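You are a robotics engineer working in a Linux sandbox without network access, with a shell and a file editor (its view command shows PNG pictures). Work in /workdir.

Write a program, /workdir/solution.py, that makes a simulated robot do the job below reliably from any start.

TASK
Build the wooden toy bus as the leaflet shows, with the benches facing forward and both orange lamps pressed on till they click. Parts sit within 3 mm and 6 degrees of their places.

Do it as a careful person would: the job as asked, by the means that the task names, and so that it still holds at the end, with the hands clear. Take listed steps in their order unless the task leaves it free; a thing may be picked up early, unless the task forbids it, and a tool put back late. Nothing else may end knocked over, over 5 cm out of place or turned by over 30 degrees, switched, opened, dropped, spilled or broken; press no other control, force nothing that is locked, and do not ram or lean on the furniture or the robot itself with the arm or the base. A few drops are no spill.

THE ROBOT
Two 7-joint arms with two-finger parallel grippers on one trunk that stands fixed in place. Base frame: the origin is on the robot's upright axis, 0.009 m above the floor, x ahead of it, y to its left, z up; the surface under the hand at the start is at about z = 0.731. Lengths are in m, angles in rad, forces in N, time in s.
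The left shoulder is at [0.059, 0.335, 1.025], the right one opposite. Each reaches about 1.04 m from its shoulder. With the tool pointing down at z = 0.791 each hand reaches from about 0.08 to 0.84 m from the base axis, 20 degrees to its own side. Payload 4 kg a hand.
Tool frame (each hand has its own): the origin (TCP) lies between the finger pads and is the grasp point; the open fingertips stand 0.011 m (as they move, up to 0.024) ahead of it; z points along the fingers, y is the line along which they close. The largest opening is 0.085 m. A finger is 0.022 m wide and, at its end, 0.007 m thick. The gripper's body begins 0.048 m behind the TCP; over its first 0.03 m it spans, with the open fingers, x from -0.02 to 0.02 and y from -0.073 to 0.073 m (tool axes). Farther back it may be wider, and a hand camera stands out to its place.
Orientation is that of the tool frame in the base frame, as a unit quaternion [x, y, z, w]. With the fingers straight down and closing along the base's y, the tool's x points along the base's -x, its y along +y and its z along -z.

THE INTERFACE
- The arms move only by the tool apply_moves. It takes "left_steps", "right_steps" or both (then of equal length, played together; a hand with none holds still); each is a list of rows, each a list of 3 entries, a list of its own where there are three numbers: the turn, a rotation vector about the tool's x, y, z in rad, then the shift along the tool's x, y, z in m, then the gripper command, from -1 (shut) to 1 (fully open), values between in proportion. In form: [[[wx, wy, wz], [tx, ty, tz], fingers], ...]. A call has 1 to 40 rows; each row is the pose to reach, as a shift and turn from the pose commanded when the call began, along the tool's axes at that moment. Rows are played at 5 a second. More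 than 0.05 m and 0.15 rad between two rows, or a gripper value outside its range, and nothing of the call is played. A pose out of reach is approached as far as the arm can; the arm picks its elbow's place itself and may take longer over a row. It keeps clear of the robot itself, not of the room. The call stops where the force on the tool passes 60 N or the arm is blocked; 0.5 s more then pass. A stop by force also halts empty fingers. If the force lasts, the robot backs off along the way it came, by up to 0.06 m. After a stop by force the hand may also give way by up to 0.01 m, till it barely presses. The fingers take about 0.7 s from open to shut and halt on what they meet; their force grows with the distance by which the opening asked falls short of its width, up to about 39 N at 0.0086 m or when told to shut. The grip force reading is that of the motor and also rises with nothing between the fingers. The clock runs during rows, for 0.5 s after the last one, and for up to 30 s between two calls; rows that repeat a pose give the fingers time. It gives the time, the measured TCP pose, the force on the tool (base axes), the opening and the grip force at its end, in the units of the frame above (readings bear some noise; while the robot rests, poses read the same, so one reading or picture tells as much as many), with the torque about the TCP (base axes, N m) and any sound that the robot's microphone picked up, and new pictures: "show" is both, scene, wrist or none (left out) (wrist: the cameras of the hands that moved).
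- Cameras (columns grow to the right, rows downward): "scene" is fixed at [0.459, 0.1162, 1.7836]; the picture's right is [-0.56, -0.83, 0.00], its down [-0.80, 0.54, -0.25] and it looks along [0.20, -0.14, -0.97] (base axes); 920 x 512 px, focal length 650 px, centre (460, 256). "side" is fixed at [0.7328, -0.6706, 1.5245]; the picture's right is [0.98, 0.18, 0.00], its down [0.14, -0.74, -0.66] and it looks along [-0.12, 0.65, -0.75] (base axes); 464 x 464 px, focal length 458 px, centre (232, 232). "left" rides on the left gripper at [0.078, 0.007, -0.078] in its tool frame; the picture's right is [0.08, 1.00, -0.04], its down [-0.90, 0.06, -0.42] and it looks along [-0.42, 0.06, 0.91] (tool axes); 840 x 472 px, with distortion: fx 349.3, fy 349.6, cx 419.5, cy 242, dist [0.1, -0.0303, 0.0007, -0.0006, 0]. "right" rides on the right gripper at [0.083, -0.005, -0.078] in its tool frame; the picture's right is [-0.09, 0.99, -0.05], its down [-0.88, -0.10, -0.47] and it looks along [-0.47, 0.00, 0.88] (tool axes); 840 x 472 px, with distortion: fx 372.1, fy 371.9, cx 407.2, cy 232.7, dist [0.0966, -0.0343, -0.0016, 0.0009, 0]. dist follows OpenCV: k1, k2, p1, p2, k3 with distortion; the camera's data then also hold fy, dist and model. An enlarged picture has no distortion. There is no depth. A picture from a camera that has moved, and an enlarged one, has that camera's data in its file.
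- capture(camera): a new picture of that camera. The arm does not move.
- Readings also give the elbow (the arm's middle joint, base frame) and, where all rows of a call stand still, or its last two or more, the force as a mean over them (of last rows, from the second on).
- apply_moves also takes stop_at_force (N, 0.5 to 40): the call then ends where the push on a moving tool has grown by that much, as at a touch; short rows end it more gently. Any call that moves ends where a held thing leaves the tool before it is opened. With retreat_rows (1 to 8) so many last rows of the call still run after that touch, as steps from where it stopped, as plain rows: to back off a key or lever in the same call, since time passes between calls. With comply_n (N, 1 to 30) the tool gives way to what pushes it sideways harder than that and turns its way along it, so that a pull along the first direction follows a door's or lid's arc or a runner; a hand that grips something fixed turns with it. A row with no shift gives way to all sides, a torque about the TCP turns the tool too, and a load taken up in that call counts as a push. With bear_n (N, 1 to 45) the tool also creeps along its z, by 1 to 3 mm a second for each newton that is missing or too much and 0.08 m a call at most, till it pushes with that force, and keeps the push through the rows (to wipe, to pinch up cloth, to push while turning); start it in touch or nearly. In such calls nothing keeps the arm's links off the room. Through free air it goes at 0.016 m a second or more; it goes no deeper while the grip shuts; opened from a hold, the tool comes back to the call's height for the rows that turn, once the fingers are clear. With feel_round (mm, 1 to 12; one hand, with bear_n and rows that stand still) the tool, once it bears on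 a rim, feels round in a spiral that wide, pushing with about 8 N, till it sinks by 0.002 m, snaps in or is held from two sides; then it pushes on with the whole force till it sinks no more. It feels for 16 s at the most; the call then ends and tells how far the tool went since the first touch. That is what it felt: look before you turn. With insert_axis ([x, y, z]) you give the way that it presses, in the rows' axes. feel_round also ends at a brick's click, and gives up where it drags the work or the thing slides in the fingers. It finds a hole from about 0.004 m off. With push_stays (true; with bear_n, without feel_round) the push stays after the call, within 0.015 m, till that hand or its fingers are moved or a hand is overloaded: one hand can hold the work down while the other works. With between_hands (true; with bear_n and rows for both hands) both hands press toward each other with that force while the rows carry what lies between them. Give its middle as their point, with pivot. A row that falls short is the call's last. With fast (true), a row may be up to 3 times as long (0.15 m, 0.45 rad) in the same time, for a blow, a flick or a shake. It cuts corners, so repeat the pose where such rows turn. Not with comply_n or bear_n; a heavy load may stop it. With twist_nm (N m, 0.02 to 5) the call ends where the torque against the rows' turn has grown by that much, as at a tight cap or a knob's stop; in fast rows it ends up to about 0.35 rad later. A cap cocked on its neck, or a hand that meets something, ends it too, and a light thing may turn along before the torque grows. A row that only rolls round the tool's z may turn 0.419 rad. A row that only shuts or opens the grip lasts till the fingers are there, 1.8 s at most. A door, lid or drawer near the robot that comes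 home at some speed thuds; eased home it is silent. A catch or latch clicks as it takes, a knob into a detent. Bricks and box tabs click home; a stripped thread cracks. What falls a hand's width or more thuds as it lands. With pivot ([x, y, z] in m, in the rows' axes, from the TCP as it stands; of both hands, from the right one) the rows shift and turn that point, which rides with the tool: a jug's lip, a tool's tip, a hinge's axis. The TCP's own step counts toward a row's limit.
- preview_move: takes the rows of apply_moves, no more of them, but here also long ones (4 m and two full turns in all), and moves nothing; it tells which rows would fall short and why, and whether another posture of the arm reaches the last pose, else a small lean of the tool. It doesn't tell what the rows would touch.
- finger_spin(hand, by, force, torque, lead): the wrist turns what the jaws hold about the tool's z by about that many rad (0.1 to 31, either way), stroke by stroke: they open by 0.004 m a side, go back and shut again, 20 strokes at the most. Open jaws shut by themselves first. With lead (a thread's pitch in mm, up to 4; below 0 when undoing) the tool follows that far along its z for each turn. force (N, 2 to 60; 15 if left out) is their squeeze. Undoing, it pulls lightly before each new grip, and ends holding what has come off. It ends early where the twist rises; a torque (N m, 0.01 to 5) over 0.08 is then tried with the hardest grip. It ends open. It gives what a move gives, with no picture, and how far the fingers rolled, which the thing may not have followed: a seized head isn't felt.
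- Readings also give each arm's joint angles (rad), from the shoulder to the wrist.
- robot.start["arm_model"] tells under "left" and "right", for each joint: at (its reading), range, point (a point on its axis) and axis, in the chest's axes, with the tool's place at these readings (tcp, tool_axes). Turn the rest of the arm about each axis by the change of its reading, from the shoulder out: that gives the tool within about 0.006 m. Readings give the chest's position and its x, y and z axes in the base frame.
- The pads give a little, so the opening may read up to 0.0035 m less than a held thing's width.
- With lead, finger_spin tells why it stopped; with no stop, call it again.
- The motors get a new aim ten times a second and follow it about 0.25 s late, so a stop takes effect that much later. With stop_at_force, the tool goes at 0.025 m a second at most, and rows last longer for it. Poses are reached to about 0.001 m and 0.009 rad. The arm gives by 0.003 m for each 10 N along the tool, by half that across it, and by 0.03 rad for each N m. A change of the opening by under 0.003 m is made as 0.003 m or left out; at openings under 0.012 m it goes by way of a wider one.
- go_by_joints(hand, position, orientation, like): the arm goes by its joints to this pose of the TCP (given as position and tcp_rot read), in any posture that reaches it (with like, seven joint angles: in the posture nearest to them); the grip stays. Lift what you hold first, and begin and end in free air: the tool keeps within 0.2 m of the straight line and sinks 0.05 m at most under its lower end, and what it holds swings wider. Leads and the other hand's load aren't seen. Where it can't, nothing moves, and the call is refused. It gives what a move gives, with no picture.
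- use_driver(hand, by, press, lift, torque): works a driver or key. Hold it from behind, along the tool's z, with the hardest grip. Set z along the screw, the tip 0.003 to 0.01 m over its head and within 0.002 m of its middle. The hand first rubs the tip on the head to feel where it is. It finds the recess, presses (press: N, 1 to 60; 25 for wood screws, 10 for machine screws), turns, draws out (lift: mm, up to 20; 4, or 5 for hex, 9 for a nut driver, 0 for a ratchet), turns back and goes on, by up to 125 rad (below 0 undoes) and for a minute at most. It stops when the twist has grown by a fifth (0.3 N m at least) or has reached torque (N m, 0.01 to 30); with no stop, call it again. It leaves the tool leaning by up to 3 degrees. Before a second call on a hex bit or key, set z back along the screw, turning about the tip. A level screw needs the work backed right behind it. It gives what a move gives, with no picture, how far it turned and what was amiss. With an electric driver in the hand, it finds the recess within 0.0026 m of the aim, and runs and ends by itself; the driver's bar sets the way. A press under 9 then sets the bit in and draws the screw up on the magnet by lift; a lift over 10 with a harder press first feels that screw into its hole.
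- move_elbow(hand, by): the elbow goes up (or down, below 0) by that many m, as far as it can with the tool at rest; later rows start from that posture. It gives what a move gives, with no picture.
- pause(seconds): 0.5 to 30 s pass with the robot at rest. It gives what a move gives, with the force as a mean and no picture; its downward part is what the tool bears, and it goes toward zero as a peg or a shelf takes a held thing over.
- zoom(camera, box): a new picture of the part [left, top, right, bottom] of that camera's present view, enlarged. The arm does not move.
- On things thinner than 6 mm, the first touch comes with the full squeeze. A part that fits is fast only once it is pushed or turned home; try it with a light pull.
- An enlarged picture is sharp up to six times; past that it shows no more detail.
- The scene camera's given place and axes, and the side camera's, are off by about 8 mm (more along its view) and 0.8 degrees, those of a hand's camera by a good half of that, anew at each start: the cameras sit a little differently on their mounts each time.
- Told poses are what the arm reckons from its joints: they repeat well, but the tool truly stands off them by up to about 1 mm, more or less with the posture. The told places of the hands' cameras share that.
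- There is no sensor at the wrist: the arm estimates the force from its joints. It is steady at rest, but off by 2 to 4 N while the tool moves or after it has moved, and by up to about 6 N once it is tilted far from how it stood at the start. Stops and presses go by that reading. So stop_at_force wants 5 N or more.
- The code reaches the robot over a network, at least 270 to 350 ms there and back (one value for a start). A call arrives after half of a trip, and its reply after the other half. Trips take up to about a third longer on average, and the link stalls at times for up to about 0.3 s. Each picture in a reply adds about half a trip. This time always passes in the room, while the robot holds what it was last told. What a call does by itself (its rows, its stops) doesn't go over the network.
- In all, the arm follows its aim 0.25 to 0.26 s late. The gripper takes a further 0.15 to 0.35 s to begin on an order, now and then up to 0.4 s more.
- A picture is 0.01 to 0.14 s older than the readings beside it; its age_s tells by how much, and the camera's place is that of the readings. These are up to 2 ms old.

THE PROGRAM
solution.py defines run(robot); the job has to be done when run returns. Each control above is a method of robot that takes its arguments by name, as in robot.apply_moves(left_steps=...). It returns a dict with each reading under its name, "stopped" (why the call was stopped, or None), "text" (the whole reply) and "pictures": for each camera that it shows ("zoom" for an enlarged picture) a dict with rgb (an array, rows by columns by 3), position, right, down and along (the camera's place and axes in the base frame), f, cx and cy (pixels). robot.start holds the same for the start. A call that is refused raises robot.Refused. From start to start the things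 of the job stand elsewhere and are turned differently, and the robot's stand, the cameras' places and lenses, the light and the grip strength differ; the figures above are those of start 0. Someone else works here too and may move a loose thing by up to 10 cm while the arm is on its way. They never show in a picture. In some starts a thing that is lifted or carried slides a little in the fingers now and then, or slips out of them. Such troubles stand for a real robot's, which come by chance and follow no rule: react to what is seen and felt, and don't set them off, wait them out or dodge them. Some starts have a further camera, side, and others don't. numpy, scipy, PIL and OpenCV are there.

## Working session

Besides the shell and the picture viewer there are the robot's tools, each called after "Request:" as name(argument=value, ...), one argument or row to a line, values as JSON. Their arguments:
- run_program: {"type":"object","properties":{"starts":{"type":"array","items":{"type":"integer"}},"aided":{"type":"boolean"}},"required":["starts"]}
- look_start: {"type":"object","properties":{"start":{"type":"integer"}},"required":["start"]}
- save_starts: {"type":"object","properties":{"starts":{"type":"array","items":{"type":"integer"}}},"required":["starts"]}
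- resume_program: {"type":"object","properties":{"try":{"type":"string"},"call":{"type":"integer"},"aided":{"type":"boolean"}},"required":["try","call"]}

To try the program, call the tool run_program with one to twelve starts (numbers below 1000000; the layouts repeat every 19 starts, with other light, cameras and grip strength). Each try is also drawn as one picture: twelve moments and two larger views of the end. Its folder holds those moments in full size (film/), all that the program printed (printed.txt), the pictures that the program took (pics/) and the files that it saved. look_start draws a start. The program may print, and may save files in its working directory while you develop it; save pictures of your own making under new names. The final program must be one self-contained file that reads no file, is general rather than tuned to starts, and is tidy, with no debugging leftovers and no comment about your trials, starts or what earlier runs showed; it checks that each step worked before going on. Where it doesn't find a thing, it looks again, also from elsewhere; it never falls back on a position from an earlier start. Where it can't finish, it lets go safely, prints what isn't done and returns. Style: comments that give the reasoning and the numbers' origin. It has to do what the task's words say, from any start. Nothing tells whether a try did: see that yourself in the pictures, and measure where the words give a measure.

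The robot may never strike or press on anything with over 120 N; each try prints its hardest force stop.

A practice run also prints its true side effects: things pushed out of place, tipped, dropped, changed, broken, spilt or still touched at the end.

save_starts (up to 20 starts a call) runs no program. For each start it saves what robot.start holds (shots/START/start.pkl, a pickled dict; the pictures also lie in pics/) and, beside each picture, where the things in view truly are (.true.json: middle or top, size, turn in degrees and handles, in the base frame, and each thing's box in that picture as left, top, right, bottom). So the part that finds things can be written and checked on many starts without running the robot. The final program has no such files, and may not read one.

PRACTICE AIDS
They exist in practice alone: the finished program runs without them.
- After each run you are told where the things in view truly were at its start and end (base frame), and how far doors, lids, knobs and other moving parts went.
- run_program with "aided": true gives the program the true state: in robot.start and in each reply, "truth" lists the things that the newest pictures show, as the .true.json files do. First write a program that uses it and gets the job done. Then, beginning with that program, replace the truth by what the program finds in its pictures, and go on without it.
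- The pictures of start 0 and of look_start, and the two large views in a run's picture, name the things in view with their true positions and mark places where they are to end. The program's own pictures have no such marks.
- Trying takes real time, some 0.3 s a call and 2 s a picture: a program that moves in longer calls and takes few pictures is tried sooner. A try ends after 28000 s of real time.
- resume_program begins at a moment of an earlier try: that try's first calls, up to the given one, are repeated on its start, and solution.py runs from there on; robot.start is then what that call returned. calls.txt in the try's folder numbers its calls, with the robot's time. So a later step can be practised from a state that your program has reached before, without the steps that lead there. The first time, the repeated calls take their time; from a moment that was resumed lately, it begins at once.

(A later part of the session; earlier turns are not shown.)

```bash
cd /workdir && cat src/30_vision.py src/35_cameras.py
```

```text
# ---------------------------------------------------------------------------
# Seeing: colours tell roughly where a thing is, its edges tell exactly.
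# ---------------------------------------------------------------------------

# Hue and its tolerance in degrees, then the ranges of saturation and of brightness.
# They are wide, because glare pales the paint and the hand shades it.
PAINTS = {
    "red": (2, 17, 0.35, 1, 0.15, 1),
    "orange": (25, 13, 0.55, 1, 0.3, 1),
    "yellow": (46, 14, 0.4, 1, 0.3, 1),
    "green": (130, 30, 0.22, 1, 0.1, 1),
    "blue": (220, 25, 0.3, 1, 0.1, 1),
    "brown": (25, 25, 0.2, 1, 0.1, 0.7),
    "straw": (40, 16, 0.25, 0.65, 0.3, 1),
    "wood": (32, 22, 0.25, 0.65, 0.3, 1),
    "silver": (0, 360, 0, 0.16, 0.28, 1),
    "white": (0, 360, 0, 0.15, 0.45, 1),
    "black": (0, 360, 0, 1, 0, 0.25),
}
TABLE_GREEN = np.array([0.555, 0.64, 0.53])  # Gives a rough white balance; paper then refines it.

# How a thing may differ from a guess, as standard deviations of shift and turn.
SNUG = np.diag([0.5 * MM, 0.5 * MM, 0.5 * MM, 0.01, 0.01, 0.01])
STANDING = np.diag([0.01, 0.01, 0.7 * MM, 0.003, 0.003, 0.2])
FLOATING = np.diag([0.02, 0.02, 0.03, 0.01, 0.01, 0.2])
ASKEW = np.diag([0.005, 0.005, MM, 0.04, 0.04, 0.06])
TUMBLED = np.diag([0.01, 0.01, 0.01, 0.3, 0.3, 0.3])
# A true pose agrees with a picture by 0.6 to 0.9, a wrong thing seldom by over 0.45.
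SURE, LIKELY, FAINT = 0.62, 0.45, 0.35


class View:
    """A picture without distortion, its camera's pose, and the bodies that blind it."""

    def __init__(self, rgb, pose, focal, centre, blinds=()):
        self.rgb, self.pose, self.focal, self.centre = rgb, pose, focal, centre
        self.blinds = list(blinds)
        self.size = np.array(rgb.shape[1::-1])
        self.layers = {}

    @property
    def eye(self):
        return self.pose[:3, 3]

    def project(self, points):
        seen = (points - self.eye) @ self.pose[:3, :3]
        return self.centre + self.focal * seen[..., :2] / np.maximum(seen[..., 2:], 1e-3)

    def on_level(self, pixels, z):
        rays = np.insert((pixels - self.centre) / self.focal, 2, 1, axis=-1) @ self.pose[:3, :3].T
        return self.eye + rays * (z - self.eye[2]) / np.minimum(rays[..., 2:], -1e-3)

    def shows(self, points):
        pixels = self.project(points)
        return ((pixels >= 3) & (pixels < self.size - 3)).all(axis=-1)

    def grain(self, point):
        """The size of a pixel at that point."""
        return length(point - self.eye) / self.focal

    def sample(self, image, points):
        pixels = self.project(points).astype(np.float32)
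        if not pixels.size:
            return np.zeros(pixels.shape[:-1] + image.shape[2:])
        values = cv2.remap(image, pixels.reshape(len(pixels), -1, 2), None, cv2.INTER_LINEAR,
                           borderMode=cv2.BORDER_REPLICATE)
        return values.reshape(pixels.shape[:-1] + image.shape[2:])

    def lab(self, blur=1):
        level = int(np.clip(round(np.log2(blur)), 0, 3))
        if level not in self.layers:
            lab = cv2.cvtColor(self.rgb, cv2.COLOR_RGB2Lab)
            self.layers[level] = cv2.GaussianBlur(lab, (0, 0), 0.7 * 2 ** level)
        return self.layers[level]

    def paint(self, colour):
        """How much each pixel looks like that paint, from 0 to 1."""
        if colour not in self.layers:
            hue, tolerance, pale, rich, dark, bright = PAINTS[colour]
            h, s, v = cv2.split(cv2.cvtColor(cv2.blur(self.rgb, (3, 3)), cv2.COLOR_RGB2HSV))
            misses = ((np.abs((h - hue + 180) % 360 - 180) - tolerance) / 8 + 0.5,
                      np.maximum(pale - s, s - rich) / 0.08, np.maximum(dark - v, v - bright) / 0.15)
            self.layers[colour] = np.prod(np.clip(1 - np.array(misses), 0, 1), axis=0)
        return self.layers[colour]

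    def close_up(self, point, cell, cells):
        """The view turned to the point, with pixels of the size cell there, and which are real."""
        along = unit(point - self.eye)
        right = unit(np.cross(self.pose[:3, 1], along))
        pose = frame(np.column_stack([right, np.cross(along, right), along]), self.eye)
        steps = cell * np.arange(-cells, cells + 1)
        grid = point + steps[:, None] * right + steps[:, None, None] * pose[:3, 1]
        smooth = cv2.blur(self.rgb, (int(cell / self.grain(point)) | 1,) * 2)
        return View(self.sample(smooth, grid), pose, length(point - self.eye) / cell,
                    np.array([cells, cells])), self.shows(grid)

    def covered(self, bodies, colour=None):
        """The pixels that the bodies and the blinds take up, or their blocks of that colour."""
        mask = np.zeros(self.size[::-1], np.uint8)
        for body in (*bodies, *self.blinds):
            for block in body.shape.blocks:
                corners = body.world(block.corners)
                if colour in (None, block.colour) and ((corners - self.eye) @ self.pose[:3, 2]).min() > 0.01:
                    cv2.fillConvexPoly(mask, cv2.convexHull(np.int32(self.project(corners))), 1)
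        return mask > 0

    def screens(self, body, others):
        return [other for other in (*others, *self.blinds) if other.may_hide(body, self.eye)]

    def edges(self, body, others, blinded=True):
        screens = self.screens(body, others) if blinded else []
        points, across, weights = body.edges_from(self.eye, screens)
        inside = self.shows(points)
        return points[inside], across[inside], weights[inside]

    def extent(self, bodies, others):
        """How many of the bodies' edge points the picture shows."""
        return sum(len(self.edges(body, others)[0]) for body in bodies)

    def skin(self, body, others):
        points, colours = body.skin_from(self.eye, self.screens(body, others))
        inside = self.shows(points)
        return points[inside], colours[inside]

    def edge_offsets(self, points, across, reach):
        """How far across each edge point the picture has its edge, and how clear that is."""
        if not len(points):
            return np.zeros(0), np.zeros(0)
        grain = self.grain(points.mean(axis=0))
        step = max(0.7 * grain, reach / 8)
        count = max(3, round(reach / step))
        offsets = step * np.arange(-count - 2, count + 3)
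        lines = points[:, None] + offsets[:, None] * across[:, None]
        profile = self.sample(self.lab(step / grain), lines)
        contrast = length(profile[:, 2:] - profile[:, :-2])
        before, here, after = contrast[:, :-2], contrast[:, 1:-1], contrast[:, 2:]
        # A parabola through each peak places it between the samples.
        offsets = offsets[2:-2] + step * (after - before) / np.maximum(
            2 * (2 * here - before - after), 1e-6)
        # The cameras' grain stays under 2 units of Lab.
        strength = ((here > before) & (here >= after) & (here > 2)) * here / (here + 8)
        best = np.arange(len(points)), np.argmax(
            strength * np.exp(-(offsets / (count * step)) ** 2), axis=1)
        return offsets[best] * (strength[best] > 0), strength[best]


def edge_rates(points, across, centre):
    """How far a twist about the centre moves each edge point across its edge."""
    return np.hstack([across, np.cross(points - centre, across)])


def robust_step(rates, offsets, weights, state, reach):
    """A Gauss-Newton step that discounts stray edges.

    The unknowns count in their own standard deviations, and state is where they stand.
    An edge point is trusted to 1 mm only, as its neighbours share its error.
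    """
    step = np.zeros(len(state))
    for tolerance in reach * np.array([1, 0.5, 0.3, 0.25, 0.25, 0.25]):
        trust = weights / (1 + ((offsets - rates @ step) / tolerance) ** 2) / MM ** 2
        step = np.linalg.solve(rates.T @ (rates * trust[:, None]) + np.eye(len(state)),
                               rates.T @ (trust * offsets) - state)
    return step


def fit(bodies, views, others, freedom, reach):
    """Move the bodies as one till their edges lie on those of the pictures.

    The columns of freedom are the twists that they may make, one standard deviation each.
    """
    state = np.zeros(6)
    centre = bodies[0].middle
    while reach > 0.7 * MM:
        rows = []
        for view, body in itertools.product(views, bodies):
            points, across, weights = view.edges(body, [*others, *bodies])
            offsets, strength = view.edge_offsets(points, across, reach)
            rows.append((edge_rates(points, across, centre) @ freedom, offsets, weights * strength))
        step = robust_step(*map(np.concatenate, zip(*rows)), state, reach)
        state += step
        bodies = moved(bodies, about(centre, freedom @ step))
        reach *= 0.7
    return bodies


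def edge_agreement(bodies, views, others):
    """The share of the bodies' edges that the pictures show where they should be."""
    rows = []
    for view, body in itertools.product(views, bodies):
        points, across, weights = view.edges(body, [*others, *bodies])
        tolerance = max(0.7 * MM, 0.9 * view.grain(body.middle))
        offsets, strength = view.edge_offsets(points, across, 2.5 * tolerance)
        rows.append((weights, np.minimum(2.5 * strength, 1) * np.exp(-(offsets / tolerance) ** 2)))
    weights, found = map(np.concatenate, zip(*rows))
    # A few points count for little. A hole that shows may be all that tells a part's underside.
    marks = found[weights == MARK]
    return weights @ found / (weights.sum() + 5) + 0.1 * (marks - 0.5).sum() / (len(marks) + 5)


def agreement(bodies, views, others):
    """How well the pictures bear the bodies out, from 0 to 1, by edges and by colour."""
    likeness = [np.zeros(3)]
    for view, body in itertools.product(views, bodies):
        points, colours = view.skin(body, [*others, *bodies])
        likeness += [view.sample(view.paint(colour), points[colours == colour])
                     for colour in set(colours)]
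    return edge_agreement(bodies, views, others) * min(1.0, 0.25 + np.concatenate(likeness).mean())


def fit_in_hand(body, tool, view, others):
    """Fit a held part. The pads let it slide along the tool's x and z, and swivel about its y."""
    axes, pinch = tool[:3, :3], apply(tool, 0.014 * Z)
    ways = np.kron(np.eye(2), axes)
    ways[:3, 3:] = np.cross(axes.T, body.middle - pinch).T
    # One camera judges distance to 2 mm at best, while the fingers take a part within 0.5 mm.
    # So a part is believed to sit as it was taken, unless another pose is clearly better.
    found = fit([body], [view], others, ways * (*[0.5 * MM] * 3, 0.01, 0.02, 0.01), 3 * MM)
    results = [(edge_agreement(found, [view], others) + 0.1, found[0])]
    for sag, swivel in itertools.product((0, 0.006, 0.012, -0.006), (0, 0.15, -0.15, 0.35, -0.35)):
        if max(results, key=first)[0] > 0.88:
            break
        guess = moved([body], about(pinch, np.concatenate([sag * axes[:, 2], swivel * axes[:, 1]])))
        found = fit(guess, [view], others, ways * (3 * MM, 0.5 * MM, 3 * MM, 0.01, 0.08, 0.01), 5 * MM)
        results.append((edge_agreement(found, [view], others), found[0]))
    return max(results, key=first)[1]


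def score_maps(trials, view, others, reach, fineness):
    """How well each trial, a list of bodies, matches the picture at each shift within reach.

    All trials have the same middle. Gives their maps, and a view with the maps' pixels.
    """
    bodies = trials[0]
    centre, cell = bodies[0].middle, max(bodies[0].radius / fineness, 0.8 * MM)
    span = int(reach / cell) + 1
    cells = int(max(length(body.middle - centre) + body.radius for body in bodies) / cell) + span + 4
    patch, real = view.close_up(centre, cell, cells)
    # One layer for the edges of each of eight directions, and one for each paint.
    down, right = np.gradient(patch.lab(), axis=(0, 1))
    slopes = np.array([length(np.cos(a) * right + np.sin(a) * down) for a in np.pi * np.arange(8) / 8])
    steepest = slopes.max(axis=0) + 1e-6
    colours = sorted({colour for body in bodies for colour in body.shape.skin_colours})
    layers = np.array([*((slopes / steepest) ** 6 * steepest / (steepest + 4)),
                       *map(patch.paint, colours)], np.float32)
    layers[:, ~real] = 0.2  # Beyond the picture, nothing speaks for or against.
    windows = np.lib.stride_tricks.sliding_window_view(layers, (2 * span + 1,) * 2, axis=(1, 2))

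    def total(layer, points, weights):
        column, row = np.clip(np.round(patch.project(points)).astype(int) - span, 0, 2 * (cells - span)).T
        return np.tensordot(weights / (weights.sum() + 5), windows[layer, row, column], 1)

    maps = []
    for trial in trials:
        screens = [view.screens(body, [*others, *trial]) for body in trial]
        points, across, weights, skin, paints = map(np.concatenate, zip(*(
            body.edges_from(view.eye, screen) + body.skin_from(view.eye, screen)
            for body, screen in zip(trial, screens))))
        normal = patch.project(points + MM * across) - patch.project(points)
        direction = np.round(np.arctan2(normal[:, 1], normal[:, 0]) * 8 / np.pi).astype(int) % 8
        maps.append(total(direction, points, weights)
                    + 0.4 * total(8 + np.searchsorted(colours, paints), skin, np.ones(len(skin))))
    return np.float32(maps), View(maps[0], patch.pose, patch.focal, np.array([span, span]))


def search(bodies, view, others, reach, angles):
    """Slide and turn the bodies on their level; gives (score, bodies) for each angle."""
    centre = bodies[0].middle
    trials = [moved(bodies, spun(centre, angle)) for angle in angles]
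    maps, window = score_maps(trials, view, others, reach, fineness=22)
    pixels = np.array([np.unravel_index(scores.argmax(), scores.shape)[::-1] for scores in maps])
    return [(scores.max(), moved(trial, frame(origin=place - centre)))
            for scores, trial, place in zip(maps, trials, window.on_level(pixels, centre[2]))]


def best_fits(guesses, views, others, freedom, reach):
    """Each guess fitted, as (agreement, bodies), the best first."""
    fits = [fit(guess, views, others, freedom, reach) for guess in guesses]
    return sorted(((agreement(found, views, others), found) for found in fits), key=first, reverse=True)


def locate(bodies, view, others, freedom, reach):
    """The best pose within reach, in any heading, as (agreement, bodies).

    Benches, lamps, roof and chassis look nearly the same from both ends, so the best
    guess and its opposite are both fitted before they are compared.
    """
    results = search(bodies, view, others, reach, 2 * np.pi * np.arange(48) / 48)
    best = max(range(48), key=lambda i: results[i][0])
    opposite = max((i % 48 for i in range(best + 22, best + 27)), key=lambda i: results[i][0])
    return best_fits([results[best][1], results[opposite][1]], [view], others, freedom,
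                     max(3 * MM, bodies[0].radius / 12))[0]


def locate_askew(body, views, others, floor):
    """Poses near the body's at any angle, from several views, as (agreement, bodies), the best first."""
    # The golden angle spreads directions evenly over a sphere.
    downs = [rotation(2.4 * i * Z) @ (np.sqrt(1 - z * z), 0, z) for i, z in enumerate(np.linspace(-1, 1, 80))]
    trials = [[body.centred(body.middle, turn(angle * Z) @ tipped(down))]
              for down in (X, -X, Y, -Y, *downs) for angle in np.arange(24) * np.pi / 12]
    shifts = MM * np.array(list(itertools.product(range(-36, 37, 4), repeat=3)))
    lowest = np.array([trial.corners()[:, 2].min() for trial, in trials])
    total = np.float32(np.add.outer(lowest, shifts[:, 2]) > floor - 6 * MM)
    for view in views:
        maps, window = score_maps(trials, view, [], 0.06, fineness=12)
        column, row = np.round(np.clip(window.project(body.middle + shifts), 0, window.size - 1)).astype(int).T
        total += maps[:, row, column]
    guesses = [moved(trials[i], frame(origin=shifts[total[i].argmax()]))
               for i in np.argsort(total.max(axis=1))[-60:]]
    reach = max(3 * MM, body.radius / 8)
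    results = best_fits(guesses, views, others, TUMBLED, reach)
    # Many parts have about the same outline when they are turned over.
    _, (found,) = results[0]
    flips = [[found.centred(found.middle, turn(quarters * np.pi / 2 * axis))]
             for axis in found.pose[:3, :3].T for quarters in (1, 2, 3)]
    return sorted(results + best_fits(flips, views, others, TUMBLED, reach), key=first, reverse=True)


def peaks(heap, least):
    """The pixels at which a map has its peaks, the highest first."""
    rows, columns = np.nonzero((heap == ndimage.maximum_filter(heap, 7)) & (heap > least))
    return np.column_stack([columns, rows])[np.argsort(-heap[rows, columns])]


def blobs(view, body, others):
    """Places beside the others where the body's middle may be, by its colours alone."""
    _, colours = body.skin_from(body.middle + unit(X + Y + 4 * Z))
    level = body.middle[2]
    size = 0.4 * body.radius / view.grain(view.on_level(view.size / 2, level))
    shrink = max(1.0, size / 3)
    lab = np.uint8(view.lab() + (0, 128, 128))
    # Green and silver are near the table's own colour: it counts how a spot stands out.
    around = cv2.medianBlur(lab, min(255, int(8 * size) | 1))
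    contrast = np.minimum(length(lab - around.astype(np.float32)) / 8 + (size > 20), 1)
    contrast *= ~view.covered(others)
    heap = 1.0
    for colour in set(colours):
        small = cv2.resize((0.1 + view.paint(colour)) * contrast, None, fx=1 / shrink,
                           fy=1 / shrink, interpolation=cv2.INTER_AREA)
        spot = (ndimage.gaussian_filter(small, size / shrink)
                - 0.8 * ndimage.gaussian_filter(small, 2.5 * size / shrink))
        heap = heap * np.maximum(spot, 0) ** np.mean(colours == colour)
    return view.on_level((peaks(heap, 0.005) + 0.5) * shrink - 0.5, level)


class Camera:
    """A camera, with what has been learnt of its colour cast and of how it truly sits."""

    def __init__(self, robot, name, arm=None):
        self.robot, self.name, self.arm = robot, name, arm
        self.first = robot.start["pictures"][name]
        self.carried = inverse(self.carrier()) @ camera_pose(self.first)
        self.mount = np.eye(4)
        # The told places are off by about 8 mm and 0.8 degrees, a hand's by a good half of that.
        self.doubt = np.repeat([0.008, 0.014], 3) * (0.6 if arm else 1)
        self.gain = np.ones(3)

    def carrier(self):
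        return self.arm.pose if self.arm else np.eye(4)

    def balance(self, seen, true):
        self.gain *= unit(true) / unit(seen)

    def view_of(self, picture):
        arm = self.arm
        return View(np.clip(picture["rgb"] * self.gain / 255, 0, 1).astype(np.float32),
                    camera_pose(picture) @ self.mount, picture["f"],
                    np.array([picture["cx"], picture["cy"]]) - 0.5,
                    [hand(arm.pose, arm.width), *moved(arm.load, arm.pose)] if arm else [])

    def enlarge(self, low, high):
        box = [int(edge) for edge in (*low, *high)]
        return self.view_of(self.robot.zoom(camera=self.name, box=box)["pictures"]["zoom"])

    def shoot(self, points=None):
        """An enlarged picture of the points; of the whole field if none are given."""
        size = np.array(self.first["rgb"].shape[1::-1])
        if points is None:
            return self.enlarge((0, 0), size)
        seen = apply(inverse(self.carrier() @ self.carried @ self.mount), points)
        pixels = np.clip(self.first["f"] * seen[:, :2] / np.maximum(seen[:, 2:], 0.01)
                         + (self.first["cx"], self.first["cy"]), 0, size)
        half = size / 2 * np.clip(1.15 * (np.ptp(pixels, axis=0) / size).max(), 0.25, 1)
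        middle = np.clip((pixels.min(axis=0) + pixels.max(axis=0)) / 2, half, size - half)
        return self.enlarge(middle - half, middle + half)

    def overview(self):
        """The whole field, then its four overlapping quarters."""
        size = np.array(self.first["rgb"].shape[1::-1])
        return [self.shoot(), *(self.enlarge(size * corner, size * corner + size * 0.58)
                                for corner in itertools.product((0, 0.42), repeat=2))]


def calibrate(sightings):
    """Find the chassis' pose and size and the cameras' mounts, all at once.

    A sighting is a camera, its view and the chassis as found in that view alone.
    """
    cameras = list(dict.fromkeys(camera for camera, _, _ in sightings))
    last = sightings[-1][2]
    chassis = last.at(turn(heading(last.pose) * Z, last.pose[:3, 3]))
    told = [view.pose @ inverse(camera.mount) for camera, view, _ in sightings]
    # Each view has a slack of its own, as the tool stands up to 1 mm off its told pose.
    # At first that takes up all by which the view disagrees with the last.
    slack = np.array([twist_between(view.pose, chassis.pose @ inverse(found.pose) @ view.pose)
                      for _, view, found in sightings])
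    doubt = np.concatenate([[0.02, 0.02, 0.02, 0.001, 0.001, 0.1, 0.05],
                            *(camera.doubt for camera in cameras),
                            np.tile(np.repeat([0.5 * MM, 0.002], 3), len(sightings))])
    first_slack = 7 + 6 * len(cameras)
    total = np.concatenate([np.zeros(first_slack), slack.ravel()])
    for reach in MM * np.array([6, 6, 5, 4, 3, 2, 1.5, 1, 1, 1]):
        body = Body(CHASSIS, nudged(chassis.pose, total[:6]), chassis.scale + total[6])
        for camera, twist in zip(cameras, total[7:first_slack].reshape(-1, 6)):
            camera.mount = turn(twist[3:], twist[:3])
        rows = []
        for i, (camera, view, _) in enumerate(sightings):
            mount, own = 7 + 6 * cameras.index(camera), first_slack + 6 * i
            view.pose = nudged(told[i] @ camera.mount, total[own:own + 6])
            points, across, weights = view.edges(body, [])
            offsets, strength = view.edge_offsets(points, across, reach)
            own_axes = np.kron(np.eye(2), view.pose[:3, :3])
            rates = np.zeros((len(points), len(doubt)))
            rates[:, :6] = edge_rates(points, across, body.pose[:3, 3])
            rates[:, 6] = ((points - body.pose[:3, 3]) * across).sum(axis=1)
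            rates[:, own:own + 6] = -edge_rates(points, across, view.eye)
            rates[:, mount:mount + 6] = rates[:, own:own + 6] @ own_axes
            rows.append((rates * doubt, offsets, weights * strength))
            if camera.arm and reach < 4 * MM:
                # The open pads tie the camera to the fingers, whatever the arm's errors.
                fingers = Body(OPEN_PADS, view.pose @ inverse(camera.carried @ camera.mount))
                points, across, weights = view.edges(fingers, [], blinded=False)
                offsets, strength = view.edge_offsets(points, across, reach)
                rates = np.zeros((len(points), len(doubt)))
                rates[:, mount:mount + 6] = -edge_rates(points, across, view.eye) @ own_axes
                rows.append((rates * doubt, offsets, weights * strength))
        total += doubt * robust_step(*map(np.concatenate, zip(*rows)), total / doubt, reach)
    return body
```

```bash
cd /workdir && cat src/40_arm.py src/50_workplace.py
```

```text
# ---------------------------------------------------------------------------
# The arms
# ---------------------------------------------------------------------------

WIDEST = 0.085
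EMPTY = 0.004  # No part is thinner than 7 mm.
NEAREST = 0.25  # A wrist keeps this far ahead, as the robot's chest ends at x = 0.15.


class Arm:
    """One arm: its kinematics, its latest readings and its moves."""

    def __init__(self, robot, side):
        self.robot, self.side = robot, side
        start = robot.start
        model = start["arm_model"][side]
        chest = frame(np.array(start["chest axes"]).T, start["chest position"])
        self.reference = np.array(model["at"])
        self.limits = np.array(model["range"])
        self.limits[3, 0] = 0.2  # A straighter elbow adds under 4 mm of reach, and jerks.
        self.limits[5, 0] = 0.05  # A wrist bent backward comes round again only in a wide swing.
        self.points = apply(chest, np.array(model["point"]))
        self.axes = unit(np.array(model["axis"]) @ chest[:3, :3].T)
        self.tool = chest @ frame(np.array(model["tool_axes"]).T, model["tcp"])
        self.shoulder = self.points[1]
        self.wrist = apply(inverse(self.tool), self.points[5])
        self.opening = WIDEST
        self.parked = False
        self.way_back = []
        self.load = []
        self.clicked = False
        self.read(start)
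        self.aim, self.readings = self.pose, 1

    def read(self, reply):
        side = self.side
        self.reply = reply
        self.pose = frame(Rotation.from_quat(reply[side + "_tcp_rot"]).as_matrix(),
                          reply[side + "_position"])
        self.joints = np.array(reply[side + "_joint angles"])
        self.width = reply[side + "_grip_width"]
        self.clicked |= bool(re.search("heard:.*(snap|click)", reply["text"]))

    def forward(self, joints):
        """The tool's pose, and a point and the direction of each joint's axis."""
        spin, shift, points, axes = np.eye(3), np.zeros(3), [], []
        for point, axis, angle in zip(self.points, self.axes, joints - self.reference):
            points.append(spin @ point + shift)
            axes.append(spin @ axis)
            spin = spin @ rotation(axis * angle)
            shift = points[-1] - spin @ point
        return frame(spin, shift) @ self.tool, np.array(points), np.array(axes)

    def slack(self, joints):
        return min((joints - self.limits[:, 0]).min(), (self.limits[:, 1] - joints).min())

    def stretch(self, pose):
        return length(apply(pose, self.wrist) - self.shoulder)

    def postures(self, pose):
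        """Joint angles with the elbow up that reach the pose, the roomiest first."""
        upright, _, axes = self.forward(np.zeros(7))
        signs = np.sign(axes.sum(axis=1))  # Upright, the axes lie along z, y, z, y, z, y, z.
        wrist = apply(pose, self.wrist)
        bearing = np.arctan2(*(wrist - self.shoulder)[1::-1])
        found = []
        for swivel in (0, -0.5, 0.5, -1, 1):
            joints = np.array([signs[0] * bearing, 0.7, swivel, 1.3, 0, 0, 0])
            free = [0, 1, 3]
            for _ in range(9):
                tool, points, axes = self.forward(joints)
                miss = wrist - apply(tool, self.wrist)
                if length(miss) < 0.5 * MM:
                    break
                rates = np.cross(axes[free], points[5] - points[free]).T
                joints[free] += np.clip(np.linalg.lstsq(rates, miss, rcond=1e-3)[0], -0.6, 0.6)
            else:
                continue
            spin = upright[:3, :3] @ tool[:3, :3].T @ pose[:3, :3] @ upright[:3, :3].T
            roll, bend = np.arctan2(spin[1, 2], spin[0, 2]), np.arccos(np.clip(spin[2, 2], -1, 1))
            last = heading(rotation(-bend * Y) @ rotation(-roll * Z) @ spin)
            found.append(np.concatenate([joints[:4], signs[4:] * (roll, bend, last)]))
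        found = [joints for joints in found if self.slack(joints) > 0.1]
        return sorted(found, key=lambda q: 0.2 * abs(q[2]) + 0.1 * abs(q[4])
                      - min(self.slack(q), 0.6))

    def rehearse(self, joints, path):
        """The postures along a path, or None where it runs into a joint's end.

        Rows move the joints as little as they can, which the pseudo-inverse reproduces.
        """
        postures = []
        for pose in path:
            before = joints
            for _ in range(2):
                tool, points, axes = self.forward(joints)
                rates = np.vstack([np.cross(axes, tool[:3, 3] - points).T, axes.T])
                joints = joints + rates.T @ np.linalg.solve(
                    rates @ rates.T + 1e-5 * np.eye(6), twist_between(tool, pose))
            if self.slack(joints) < 0.06 or np.abs(joints - before).max() > 0.6:
                return None
            postures.append(joints)
        return postures

    def play(self, path, **options):
        """Go through the poses; False where the robot stopped or fell short."""
        fingers = 2 * min(self.opening / WIDEST, 1) - 1
        for begin in range(0, len(path), 40):
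            poses = path[begin:begin + 40]
            steps = [inverse(self.aim) @ pose for pose in poses]
            rows = [[rotation_vector(step).tolist(), step[:3, 3].tolist(), float(fingers)]
                    for step in steps]
            self.read(self.robot.apply_moves(**{self.side + "_steps": rows}, **options))
            if self.reply["stopped"] or "out of reach" in self.reply["text"]:
                self.aim, self.readings = self.pose, 0
                return False
            # Rows count from the commanded pose, which is not told. After a stop it is taken as
            # the mean of the readings since, as each of them is off by about 0.4 mm.
            self.readings += 1
            self.aim = nudged(poses[-1], twist_between(poses[-1], self.pose) / self.readings)
        return True

    def go(self, path):
        if not self.play(path):
            raise Setback(f"the {self.side} arm was stopped ({self.reply['stopped']})")

    def wipe(self, path, force, **options):
        """Go through the poses while pushing down with that force."""
        self.play(path, bear_n=force, insert_axis=(-self.aim[2, :3]).tolist(), **options)
        self.aim, self.readings = self.pose, 0

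    def bear_down(self, force):
        """Push down for 1.5 s, giving way sideways so that nothing jams."""
        self.wipe([self.aim] * 8, force, comply_n=2)

    def set_opening(self, opening):
        self.opening = opening
        self.play([self.aim] * 3)

    def swing(self, pose, joints):
        """Go by joints; False where the robot finds no way."""
        try:
            self.read(self.robot.go_by_joints(
                hand=self.side, position=pose[:3, 3].tolist(), like=joints.tolist(),
                orientation=Rotation.from_matrix(pose[:3, :3]).as_quat().tolist()))
        except self.robot.Refused:
            return False
        if self.reply["stopped"]:
            self.aim, self.readings = self.pose, 0
            raise Setback(f"the {self.side} arm was stopped ({self.reply['stopped']})")
        self.aim, self.readings = pose, 20
        return True

    def rise(self):
        """Go back up the route on which the hand came down, slowly at first."""
        higher = [pose for pose in self.way_back if pose[2, 3] > self.aim[2, 3] + 5 * MM]
        if higher:
            self.go(straight(self.aim, higher[0], 0.008) + higher[1:])
        self.way_back = []


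# ---------------------------------------------------------------------------
# What is known of the workplace
# ---------------------------------------------------------------------------

def resized(body, eye, level):
    """The body that looks the same from the eye, but has its origin on that level."""
    ratio = (level - eye[2]) / (body.pose[2, 3] - eye[2])
    return Body(body.shape, frame(body.pose[:3, :3], eye + ratio * (body.pose[:3, 3] - eye)),
                ratio * body.scale)


def on(base, name, place):
    """The part of that name, at a place (mm) on the chassis or the rack."""
    return Body(PARTS[name].shape, frame(base.pose[:3, :3], base.world(np.array(place) * MM)), base.scale)


def overlaps(body, other):
    """Whether the body reaches into the other by more than the errors of seeing allow."""
    return other.shape is not LEAFLET and min(
        other.clearance(np.vstack([body.middle, body.cloud()])), body.clearance(other.cloud())) < -3.5 * MM


class Workplace:
    """The table and the things on it, as last seen."""

    def __init__(self):
        self.table = 0.735  # The task gives this to about 1 cm; the hands' cameras then measure it.
        self.scale = 0.97
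        self.outline = None
        self.things = {}
        self.riders = {"chassis": [], "rack": []}
        self.askew = set()
        self.held = None
        self.handled = set()
        self.last_seen = 0.6 * X

    def group(self, name):
        """The name, and those of the parts that move with it."""
        return [name, *self.riders.get(name, ())]

    def without(self, *names):
        return [body for name, body in self.things.items() if name not in names]

    def loose(self):
        """The parts that lie about; large and gaudy ones first, as they are surest to be found."""
        placed = [*self.riders["chassis"], *self.riders["rack"], self.held]
        return sorted((name for name in PARTS if name not in placed),
                      key=lambda name: ("green" in name, -PARTS[name].shape.radius))

    def lose(self, name):
        """Note that a part has left its place."""
        self.last_seen = self.things.pop(name).middle
        self.askew.discard(name)
        self.handled.add(name)
        self.riders["rack"] = [rider for rider in self.riders["rack"] if rider != name]

    def freedom(self, name):
        return ASKEW if name in self.askew or name in self.riders["rack"] else STANDING

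    def inland(self, point):
        """How far the point lies inside the table's edge."""
        return cv2.pointPolygonTest(self.outline, (float(point[0]), float(point[1])), True)

    def table_colour(self, views):
        """The table's colour in the pictures: it is most of the greener half of what lies ahead."""
        grid = np.array(list(itertools.product(np.arange(0.4, 0.9, 0.01), np.arange(-0.7, 0.7, 0.01), [self.table])))
        colours = unit(np.vstack([view.sample(view.rgb, grid[view.shows(grid)]) for view in views]) + 0.01)
        greenness = np.log(colours) @ (-1, 2, -1)
        return np.median(colours[greenness >= np.median(greenness)], axis=0)

    def bare(self, view):
        """The pixels of the table's tint. That lies 0.08 from grey, whatever the camera's cast."""
        tint = unit(cv2.blur(view.rgb, (3, 3)) / self.table_colour([view]))
        return length(tint - unit(np.ones(3))) < 0.037

    def find_table(self, view):
        green = ndimage.binary_opening(ndimage.median_filter(self.bare(view), 3), iterations=3)
        labels, _ = ndimage.label(ndimage.binary_closing(green, iterations=4))
        pixels = np.argwhere(labels == np.bincount(labels[labels > 0]).argmax())[::7, ::-1]
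        self.outline = cv2.convexHull(np.float32(view.on_level(pixels, self.table)[:, :2]))

    def hunt(self, bodies, views, others, freedom=STANDING, count=7):
        """Look for the bodies all over the first view; the others show parts of it larger."""
        lead = bodies[0]
        places = [place for place in blobs(views[0], lead, others) if self.inland(place) > 0]
        best = 0.0, bodies
        for place in places[:count]:
            rim = place + 1.2 * lead.radius * np.array([X, -X, Y, -Y])
            view = max(views, key=lambda view: (view.shows(rim).sum(), view.focal))
            trial = moved(bodies, frame(origin=place - lead.middle))
            score, found = locate(trial, view, others, freedom, 0.6 * lead.radius)
            if (score > best[0] and view.shows(found[0].corners()).mean() > 0.6
                    and not any(overlaps(found[0], other) for other in others)):
                best = score, found
            if best[0] > SURE + 0.1:
                break
        return best

    def find_chassis(self, view):
        """A first guess from the scene camera alone, or None."""
        level = self.table + self.scale * DECK_HEIGHT
        guess = Body(CHASSIS, frame(origin=level * Z), self.scale)
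        score, (chassis,) = self.hunt([guess], [view], [], FLOATING)
        return resized(chassis, view.eye, level) if score > LIKELY else None

    def find_leaflet(self, view):
        """The tent card is where fine print is densest. It comes in sizes of its own."""
        light = view.lab()[..., 0]
        ink = np.float32(light < 0.75 * ndimage.grey_closing(light, 7)) * (
            ndimage.maximum_filter(light, 9) > np.percentile(light, 60))
        guess = Body(LEAFLET, frame(origin=self.table * Z))
        density = ndimage.gaussian_filter(ink, 0.07 / view.grain(self.things["chassis"].middle))
        places = view.on_level(np.indices(view.size).T, guess.middle[2]).reshape(-1, 3)
        behind = places[:, 0] > self.things["chassis"].middle[0] + 0.15
        place = places[np.argmax(density.ravel() * behind)]
        pose = shifted(guess.pose, place - guess.middle)
        others, found = self.without("leaflet"), []
        for scale in np.geomspace(0.9, 1.35, 8):
            bodies = [Body(LEAFLET, pose, scale)]
            for reach, angles in ((0.18, np.linspace(-1, 1, 21)), (0.08, np.linspace(-0.2, 0.2, 9))):
                _, bodies = max(search(bodies, view, others, reach, angles), key=first)
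            bodies = fit(bodies, [view], others, FLOATING, 0.025)
            found.append((agreement(bodies, [view], others), bodies[0]))
        score, leaflet = max(found, key=first)
        self.things["leaflet"] = resized(leaflet, view.eye, self.table)
        return score

    def find_rack(self, views):
        if "rack" in self.things:
            self.follow("rack", views[:1])
            return
        rack = Body(RACK, frame(origin=self.table * Z), self.scale)
        parts = [on(rack, name, place) for name, place in RACK_PLACES.items()]
        score, bodies = self.hunt([rack, *parts], views, self.without(*RACK_PLACES))
        if score > LIKELY:
            self.riders["rack"] = list(RACK_PLACES)
            self.things.update(zip(self.group("rack"), bodies))

    def find_part(self, name, views):
        """Look for a loose part: where it was, then anywhere on the table, on any side.

        It is taken to be where it was until it is clearly seen elsewhere. Gives the agreement.
        """
        part, others = PARTS[name], self.without(name)
        best, known = 0.0, self.things.get(name)
        if known is None and name in RACK_PLACES and "rack" in self.things:
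            known = on(self.things["rack"], name, RACK_PLACES[name])
        if known:
            found = fit([known], views[-4:], others, self.freedom(name), 6 * MM)
            best = agreement(found, views[-4:], others)
            if best > LIKELY:
                best, self.things[name] = best + 0.1, found[0]
        for rest in part.rests:
            if best > SURE:
                break
            score, found = self.hunt([part.lying(rest, self.table, self.scale)], views, others)
            if score > max(best, LIKELY + 0.1 * (name in self.things)):
                best, self.things[name] = score, found[0]
                self.askew.discard(name)
        return best

    def suspects(self, name, view):
        """Spots of the part's colours that nothing known accounts for, the likeliest first."""
        shape, others = PARTS[name].shape, self.without(name)
        grain = view.grain(view.on_level(view.size / 2, self.table))
        strange = np.max([view.paint(colour) for colour in set(shape.skin_colours) - {"wood"}], axis=0)
        strange *= ~self.bare(view) & ~view.covered([self.things["leaflet"]])
        for colour in PAINTS:
            known = ndimage.maximum_filter(view.covered(others, colour), round(0.008 / grain))
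            strange *= 1 - known * view.paint(colour)
        # What falls comes to rest within 0.1 m as a rule, but it may bounce or roll much further.
        places = view.on_level(np.indices(view.size).T, self.table)
        nearness = 1 / (1 + length((places - self.last_seen)[..., :2]) / 0.1)
        for pixel in peaks(cv2.GaussianBlur(strange, (0, 0), 0.3 * shape.radius / grain) * nearness, 0.02):
            if self.inland(view.on_level(pixel, self.table)) > 0.01:
                yield self.landing(name, view.eye, view.on_level(pixel, self.table))

    def landing(self, name, start, end):
        """About where the part's middle is, if it lies on the first thing on a line down."""
        slope = (end - start) / (end[2] - start[2])
        points = end + np.outer(self.table + np.arange(0.25, 0, -0.005) - end[2], slope)
        surfaces = cKDTree(np.vstack([body.cloud() for body in self.without(name)]))
        met = next(iter(points[surfaces.query(points)[0] < 0.008]), points[-1])
        return met + min(0.35 * PARTS[name].shape.radius, 0.02) * slope

    def examine(self, name, spot, views):
        """Look for a part at the spot, flat on the table or else at any angle.

        Gives the best agreement and the body that has it, which is noted if it is sure.
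        """
        part = PARTS[name]
        # A loose neighbour that does not show in its place has been knocked aside.
        others = [body for other, body in self.things.items()
                  if length(body.middle - spot) < body.radius + 0.15
                  and (other not in self.loose() or agreement([body], views, []) > 0.15)]
        solid = [body for body in others if body.shape is not RACK or name not in RACK_PLACES]

        def best(results):
            return next(((score, found) for score, (found,) in results
                         if not any(overlaps(found, other) for other in solid)), (0.0, None))

        guesses = [locate([self.lying_at(part, rest, spot)], view, others, STANDING, 0.035)[1]
                   for rest in part.rests for view in views]
        score, found = flat = best(best_fits(guesses, views, others, STANDING, 3 * MM))
        if score < SURE + 0.15:
            guess = Body(part.shape, np.eye(4), self.scale).centred(spot)
            score, found = max(flat, best(locate_askew(guess, views, others, self.table)),
                               key=lambda result: result[0] + 0.05 * (result is flat))
        if score > SURE - 0.05:
            self.things[name] = found
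            (self.askew.discard if found is flat[1] else self.askew.add)(name)
        return score, found

    def lying_at(self, part, rest, spot):
        body = part.lying(rest, self.table, self.scale)
        return body.at(shifted(body.pose, (*spot[:2], 0)))

    def settle(self, name, view):
        """Refit a part that does not lie flat. In the rack's slots, parts lean by up to 5 degrees."""
        body = self.things[name]
        across, along, _ = body.pose[:3, :3].T
        foot = body.world(body.shape.corners[:, 2].min() * Z)
        guesses = [moved([body], about(foot, np.concatenate([shift * across, lean * along])))
                   for shift in (0, 0.006, -0.006) for lean in (0, 0.08, -0.08)]
        return best_fits(guesses, [view], self.without(name), ASKEW, 4 * MM)[0]

    def watch(self, wanted, view):
        """Note what has been moved within 0.15 m of where a hand's camera looks."""
        centre = view.on_level(view.centre, self.table)
        if wanted in self.riders["rack"]:
            self.follow("rack", [view], reach=8 * MM)
            for name in self.riders["rack"]:
                score, (found,) = self.settle(name, view)
                if score > SURE:
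                    self.things[name] = found
        for name in self.loose():
            body = self.things.get(name)
            if (name != wanted and body and length(body.middle - centre) < 0.15
                    and view.extent([body], self.without(name)) > 0.7 * len(body.edges_from(view.eye)[0])):
                self.find_part(name, [view])

    def confirm(self, name, view):
        """Settle from close by how a part lies; False if it is not there."""
        body, part, others = self.things[name], PARTS[name], self.without(name)
        if self.freedom(name) is ASKEW:
            score, found = self.settle(name, view)
        else:
            score, found = locate([body], view, others, STANDING, 0.012)
            for rest in part.rests if score < 0.8 or name in self.handled else ():
                guess = [self.lying_at(part, rest, body.middle)]
                score, found = max((score, found), locate(guess, view, others, STANDING, 0.015), key=first)
        self.things[name] = found[0]
        if score < LIKELY:
            self.lose(name)
        return score >= LIKELY

    def seated(self, name, views):
        """Whether the part is seen in its seat, well within the 3 mm and 6 degrees asked for."""
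        seat, others = self.seat(name), self.without(name)
        snug, free = (fit([seat], views, others, *leeway) for leeway in ((SNUG, 2 * MM), (TUMBLED / 3, 6 * MM)))
        found, = max(snug, free, key=lambda pose: edge_agreement(pose, views, others) + 0.1 * (pose is snug))
        like = PARTS[name].nearest_alike(seat.pose, found.pose)
        right = length(found.middle - seat.middle) < 2.3 * MM and length(twist_between(like, found.pose)[3:]) < 0.08
        self.things[name] = seat if right else found
        self.askew.add(name)
        if edge_agreement([found], views, others) < LIKELY:
            self.lose(name)
            return False
        return right

    def seat(self, name):
        return on(self.things["chassis"], name, SEATS[name])

    def move(self, name, old, new):
        """Move a thing and its riders as one of them has moved, from one pose to the other."""
        motion = about(old[:3, 3], twist_between(old, new))
        for member in self.group(name):
            self.things[member], = moved([self.things[member]], motion)

    def follow(self, name, views, members=None, reach=4 * MM):
        """Refine a thing's pose from the pictures; if it is not there, look around for it.

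        Only the given members of its group are looked at. Gives the agreement.
        """
        members = members or self.group(name)
        bodies, others = [self.things[member] for member in members], self.without(*members)
        found = fit(bodies, views, others, STANDING, reach)
        score = agreement(found, views[-1:], others)
        results = [(score, found, bodies)]
        bodies, others = [self.things[member] for member in self.group(name)], self.without(*self.group(name))
        if score < SURE:
            score, found = locate(bodies, views[-1], others, STANDING, min(0.11, 1.5 * bodies[0].radius))
            results.append((score - 0.05, found, bodies))
        if max(results, key=first)[0] < LIKELY:
            results.append((*self.hunt(bodies, views[-1:], others, count=3), bodies))
        score, found, bodies = max(results, key=first)
        if score >= LIKELY:
            self.move(name, bodies[0].pose, found[0].pose)
        return score
```

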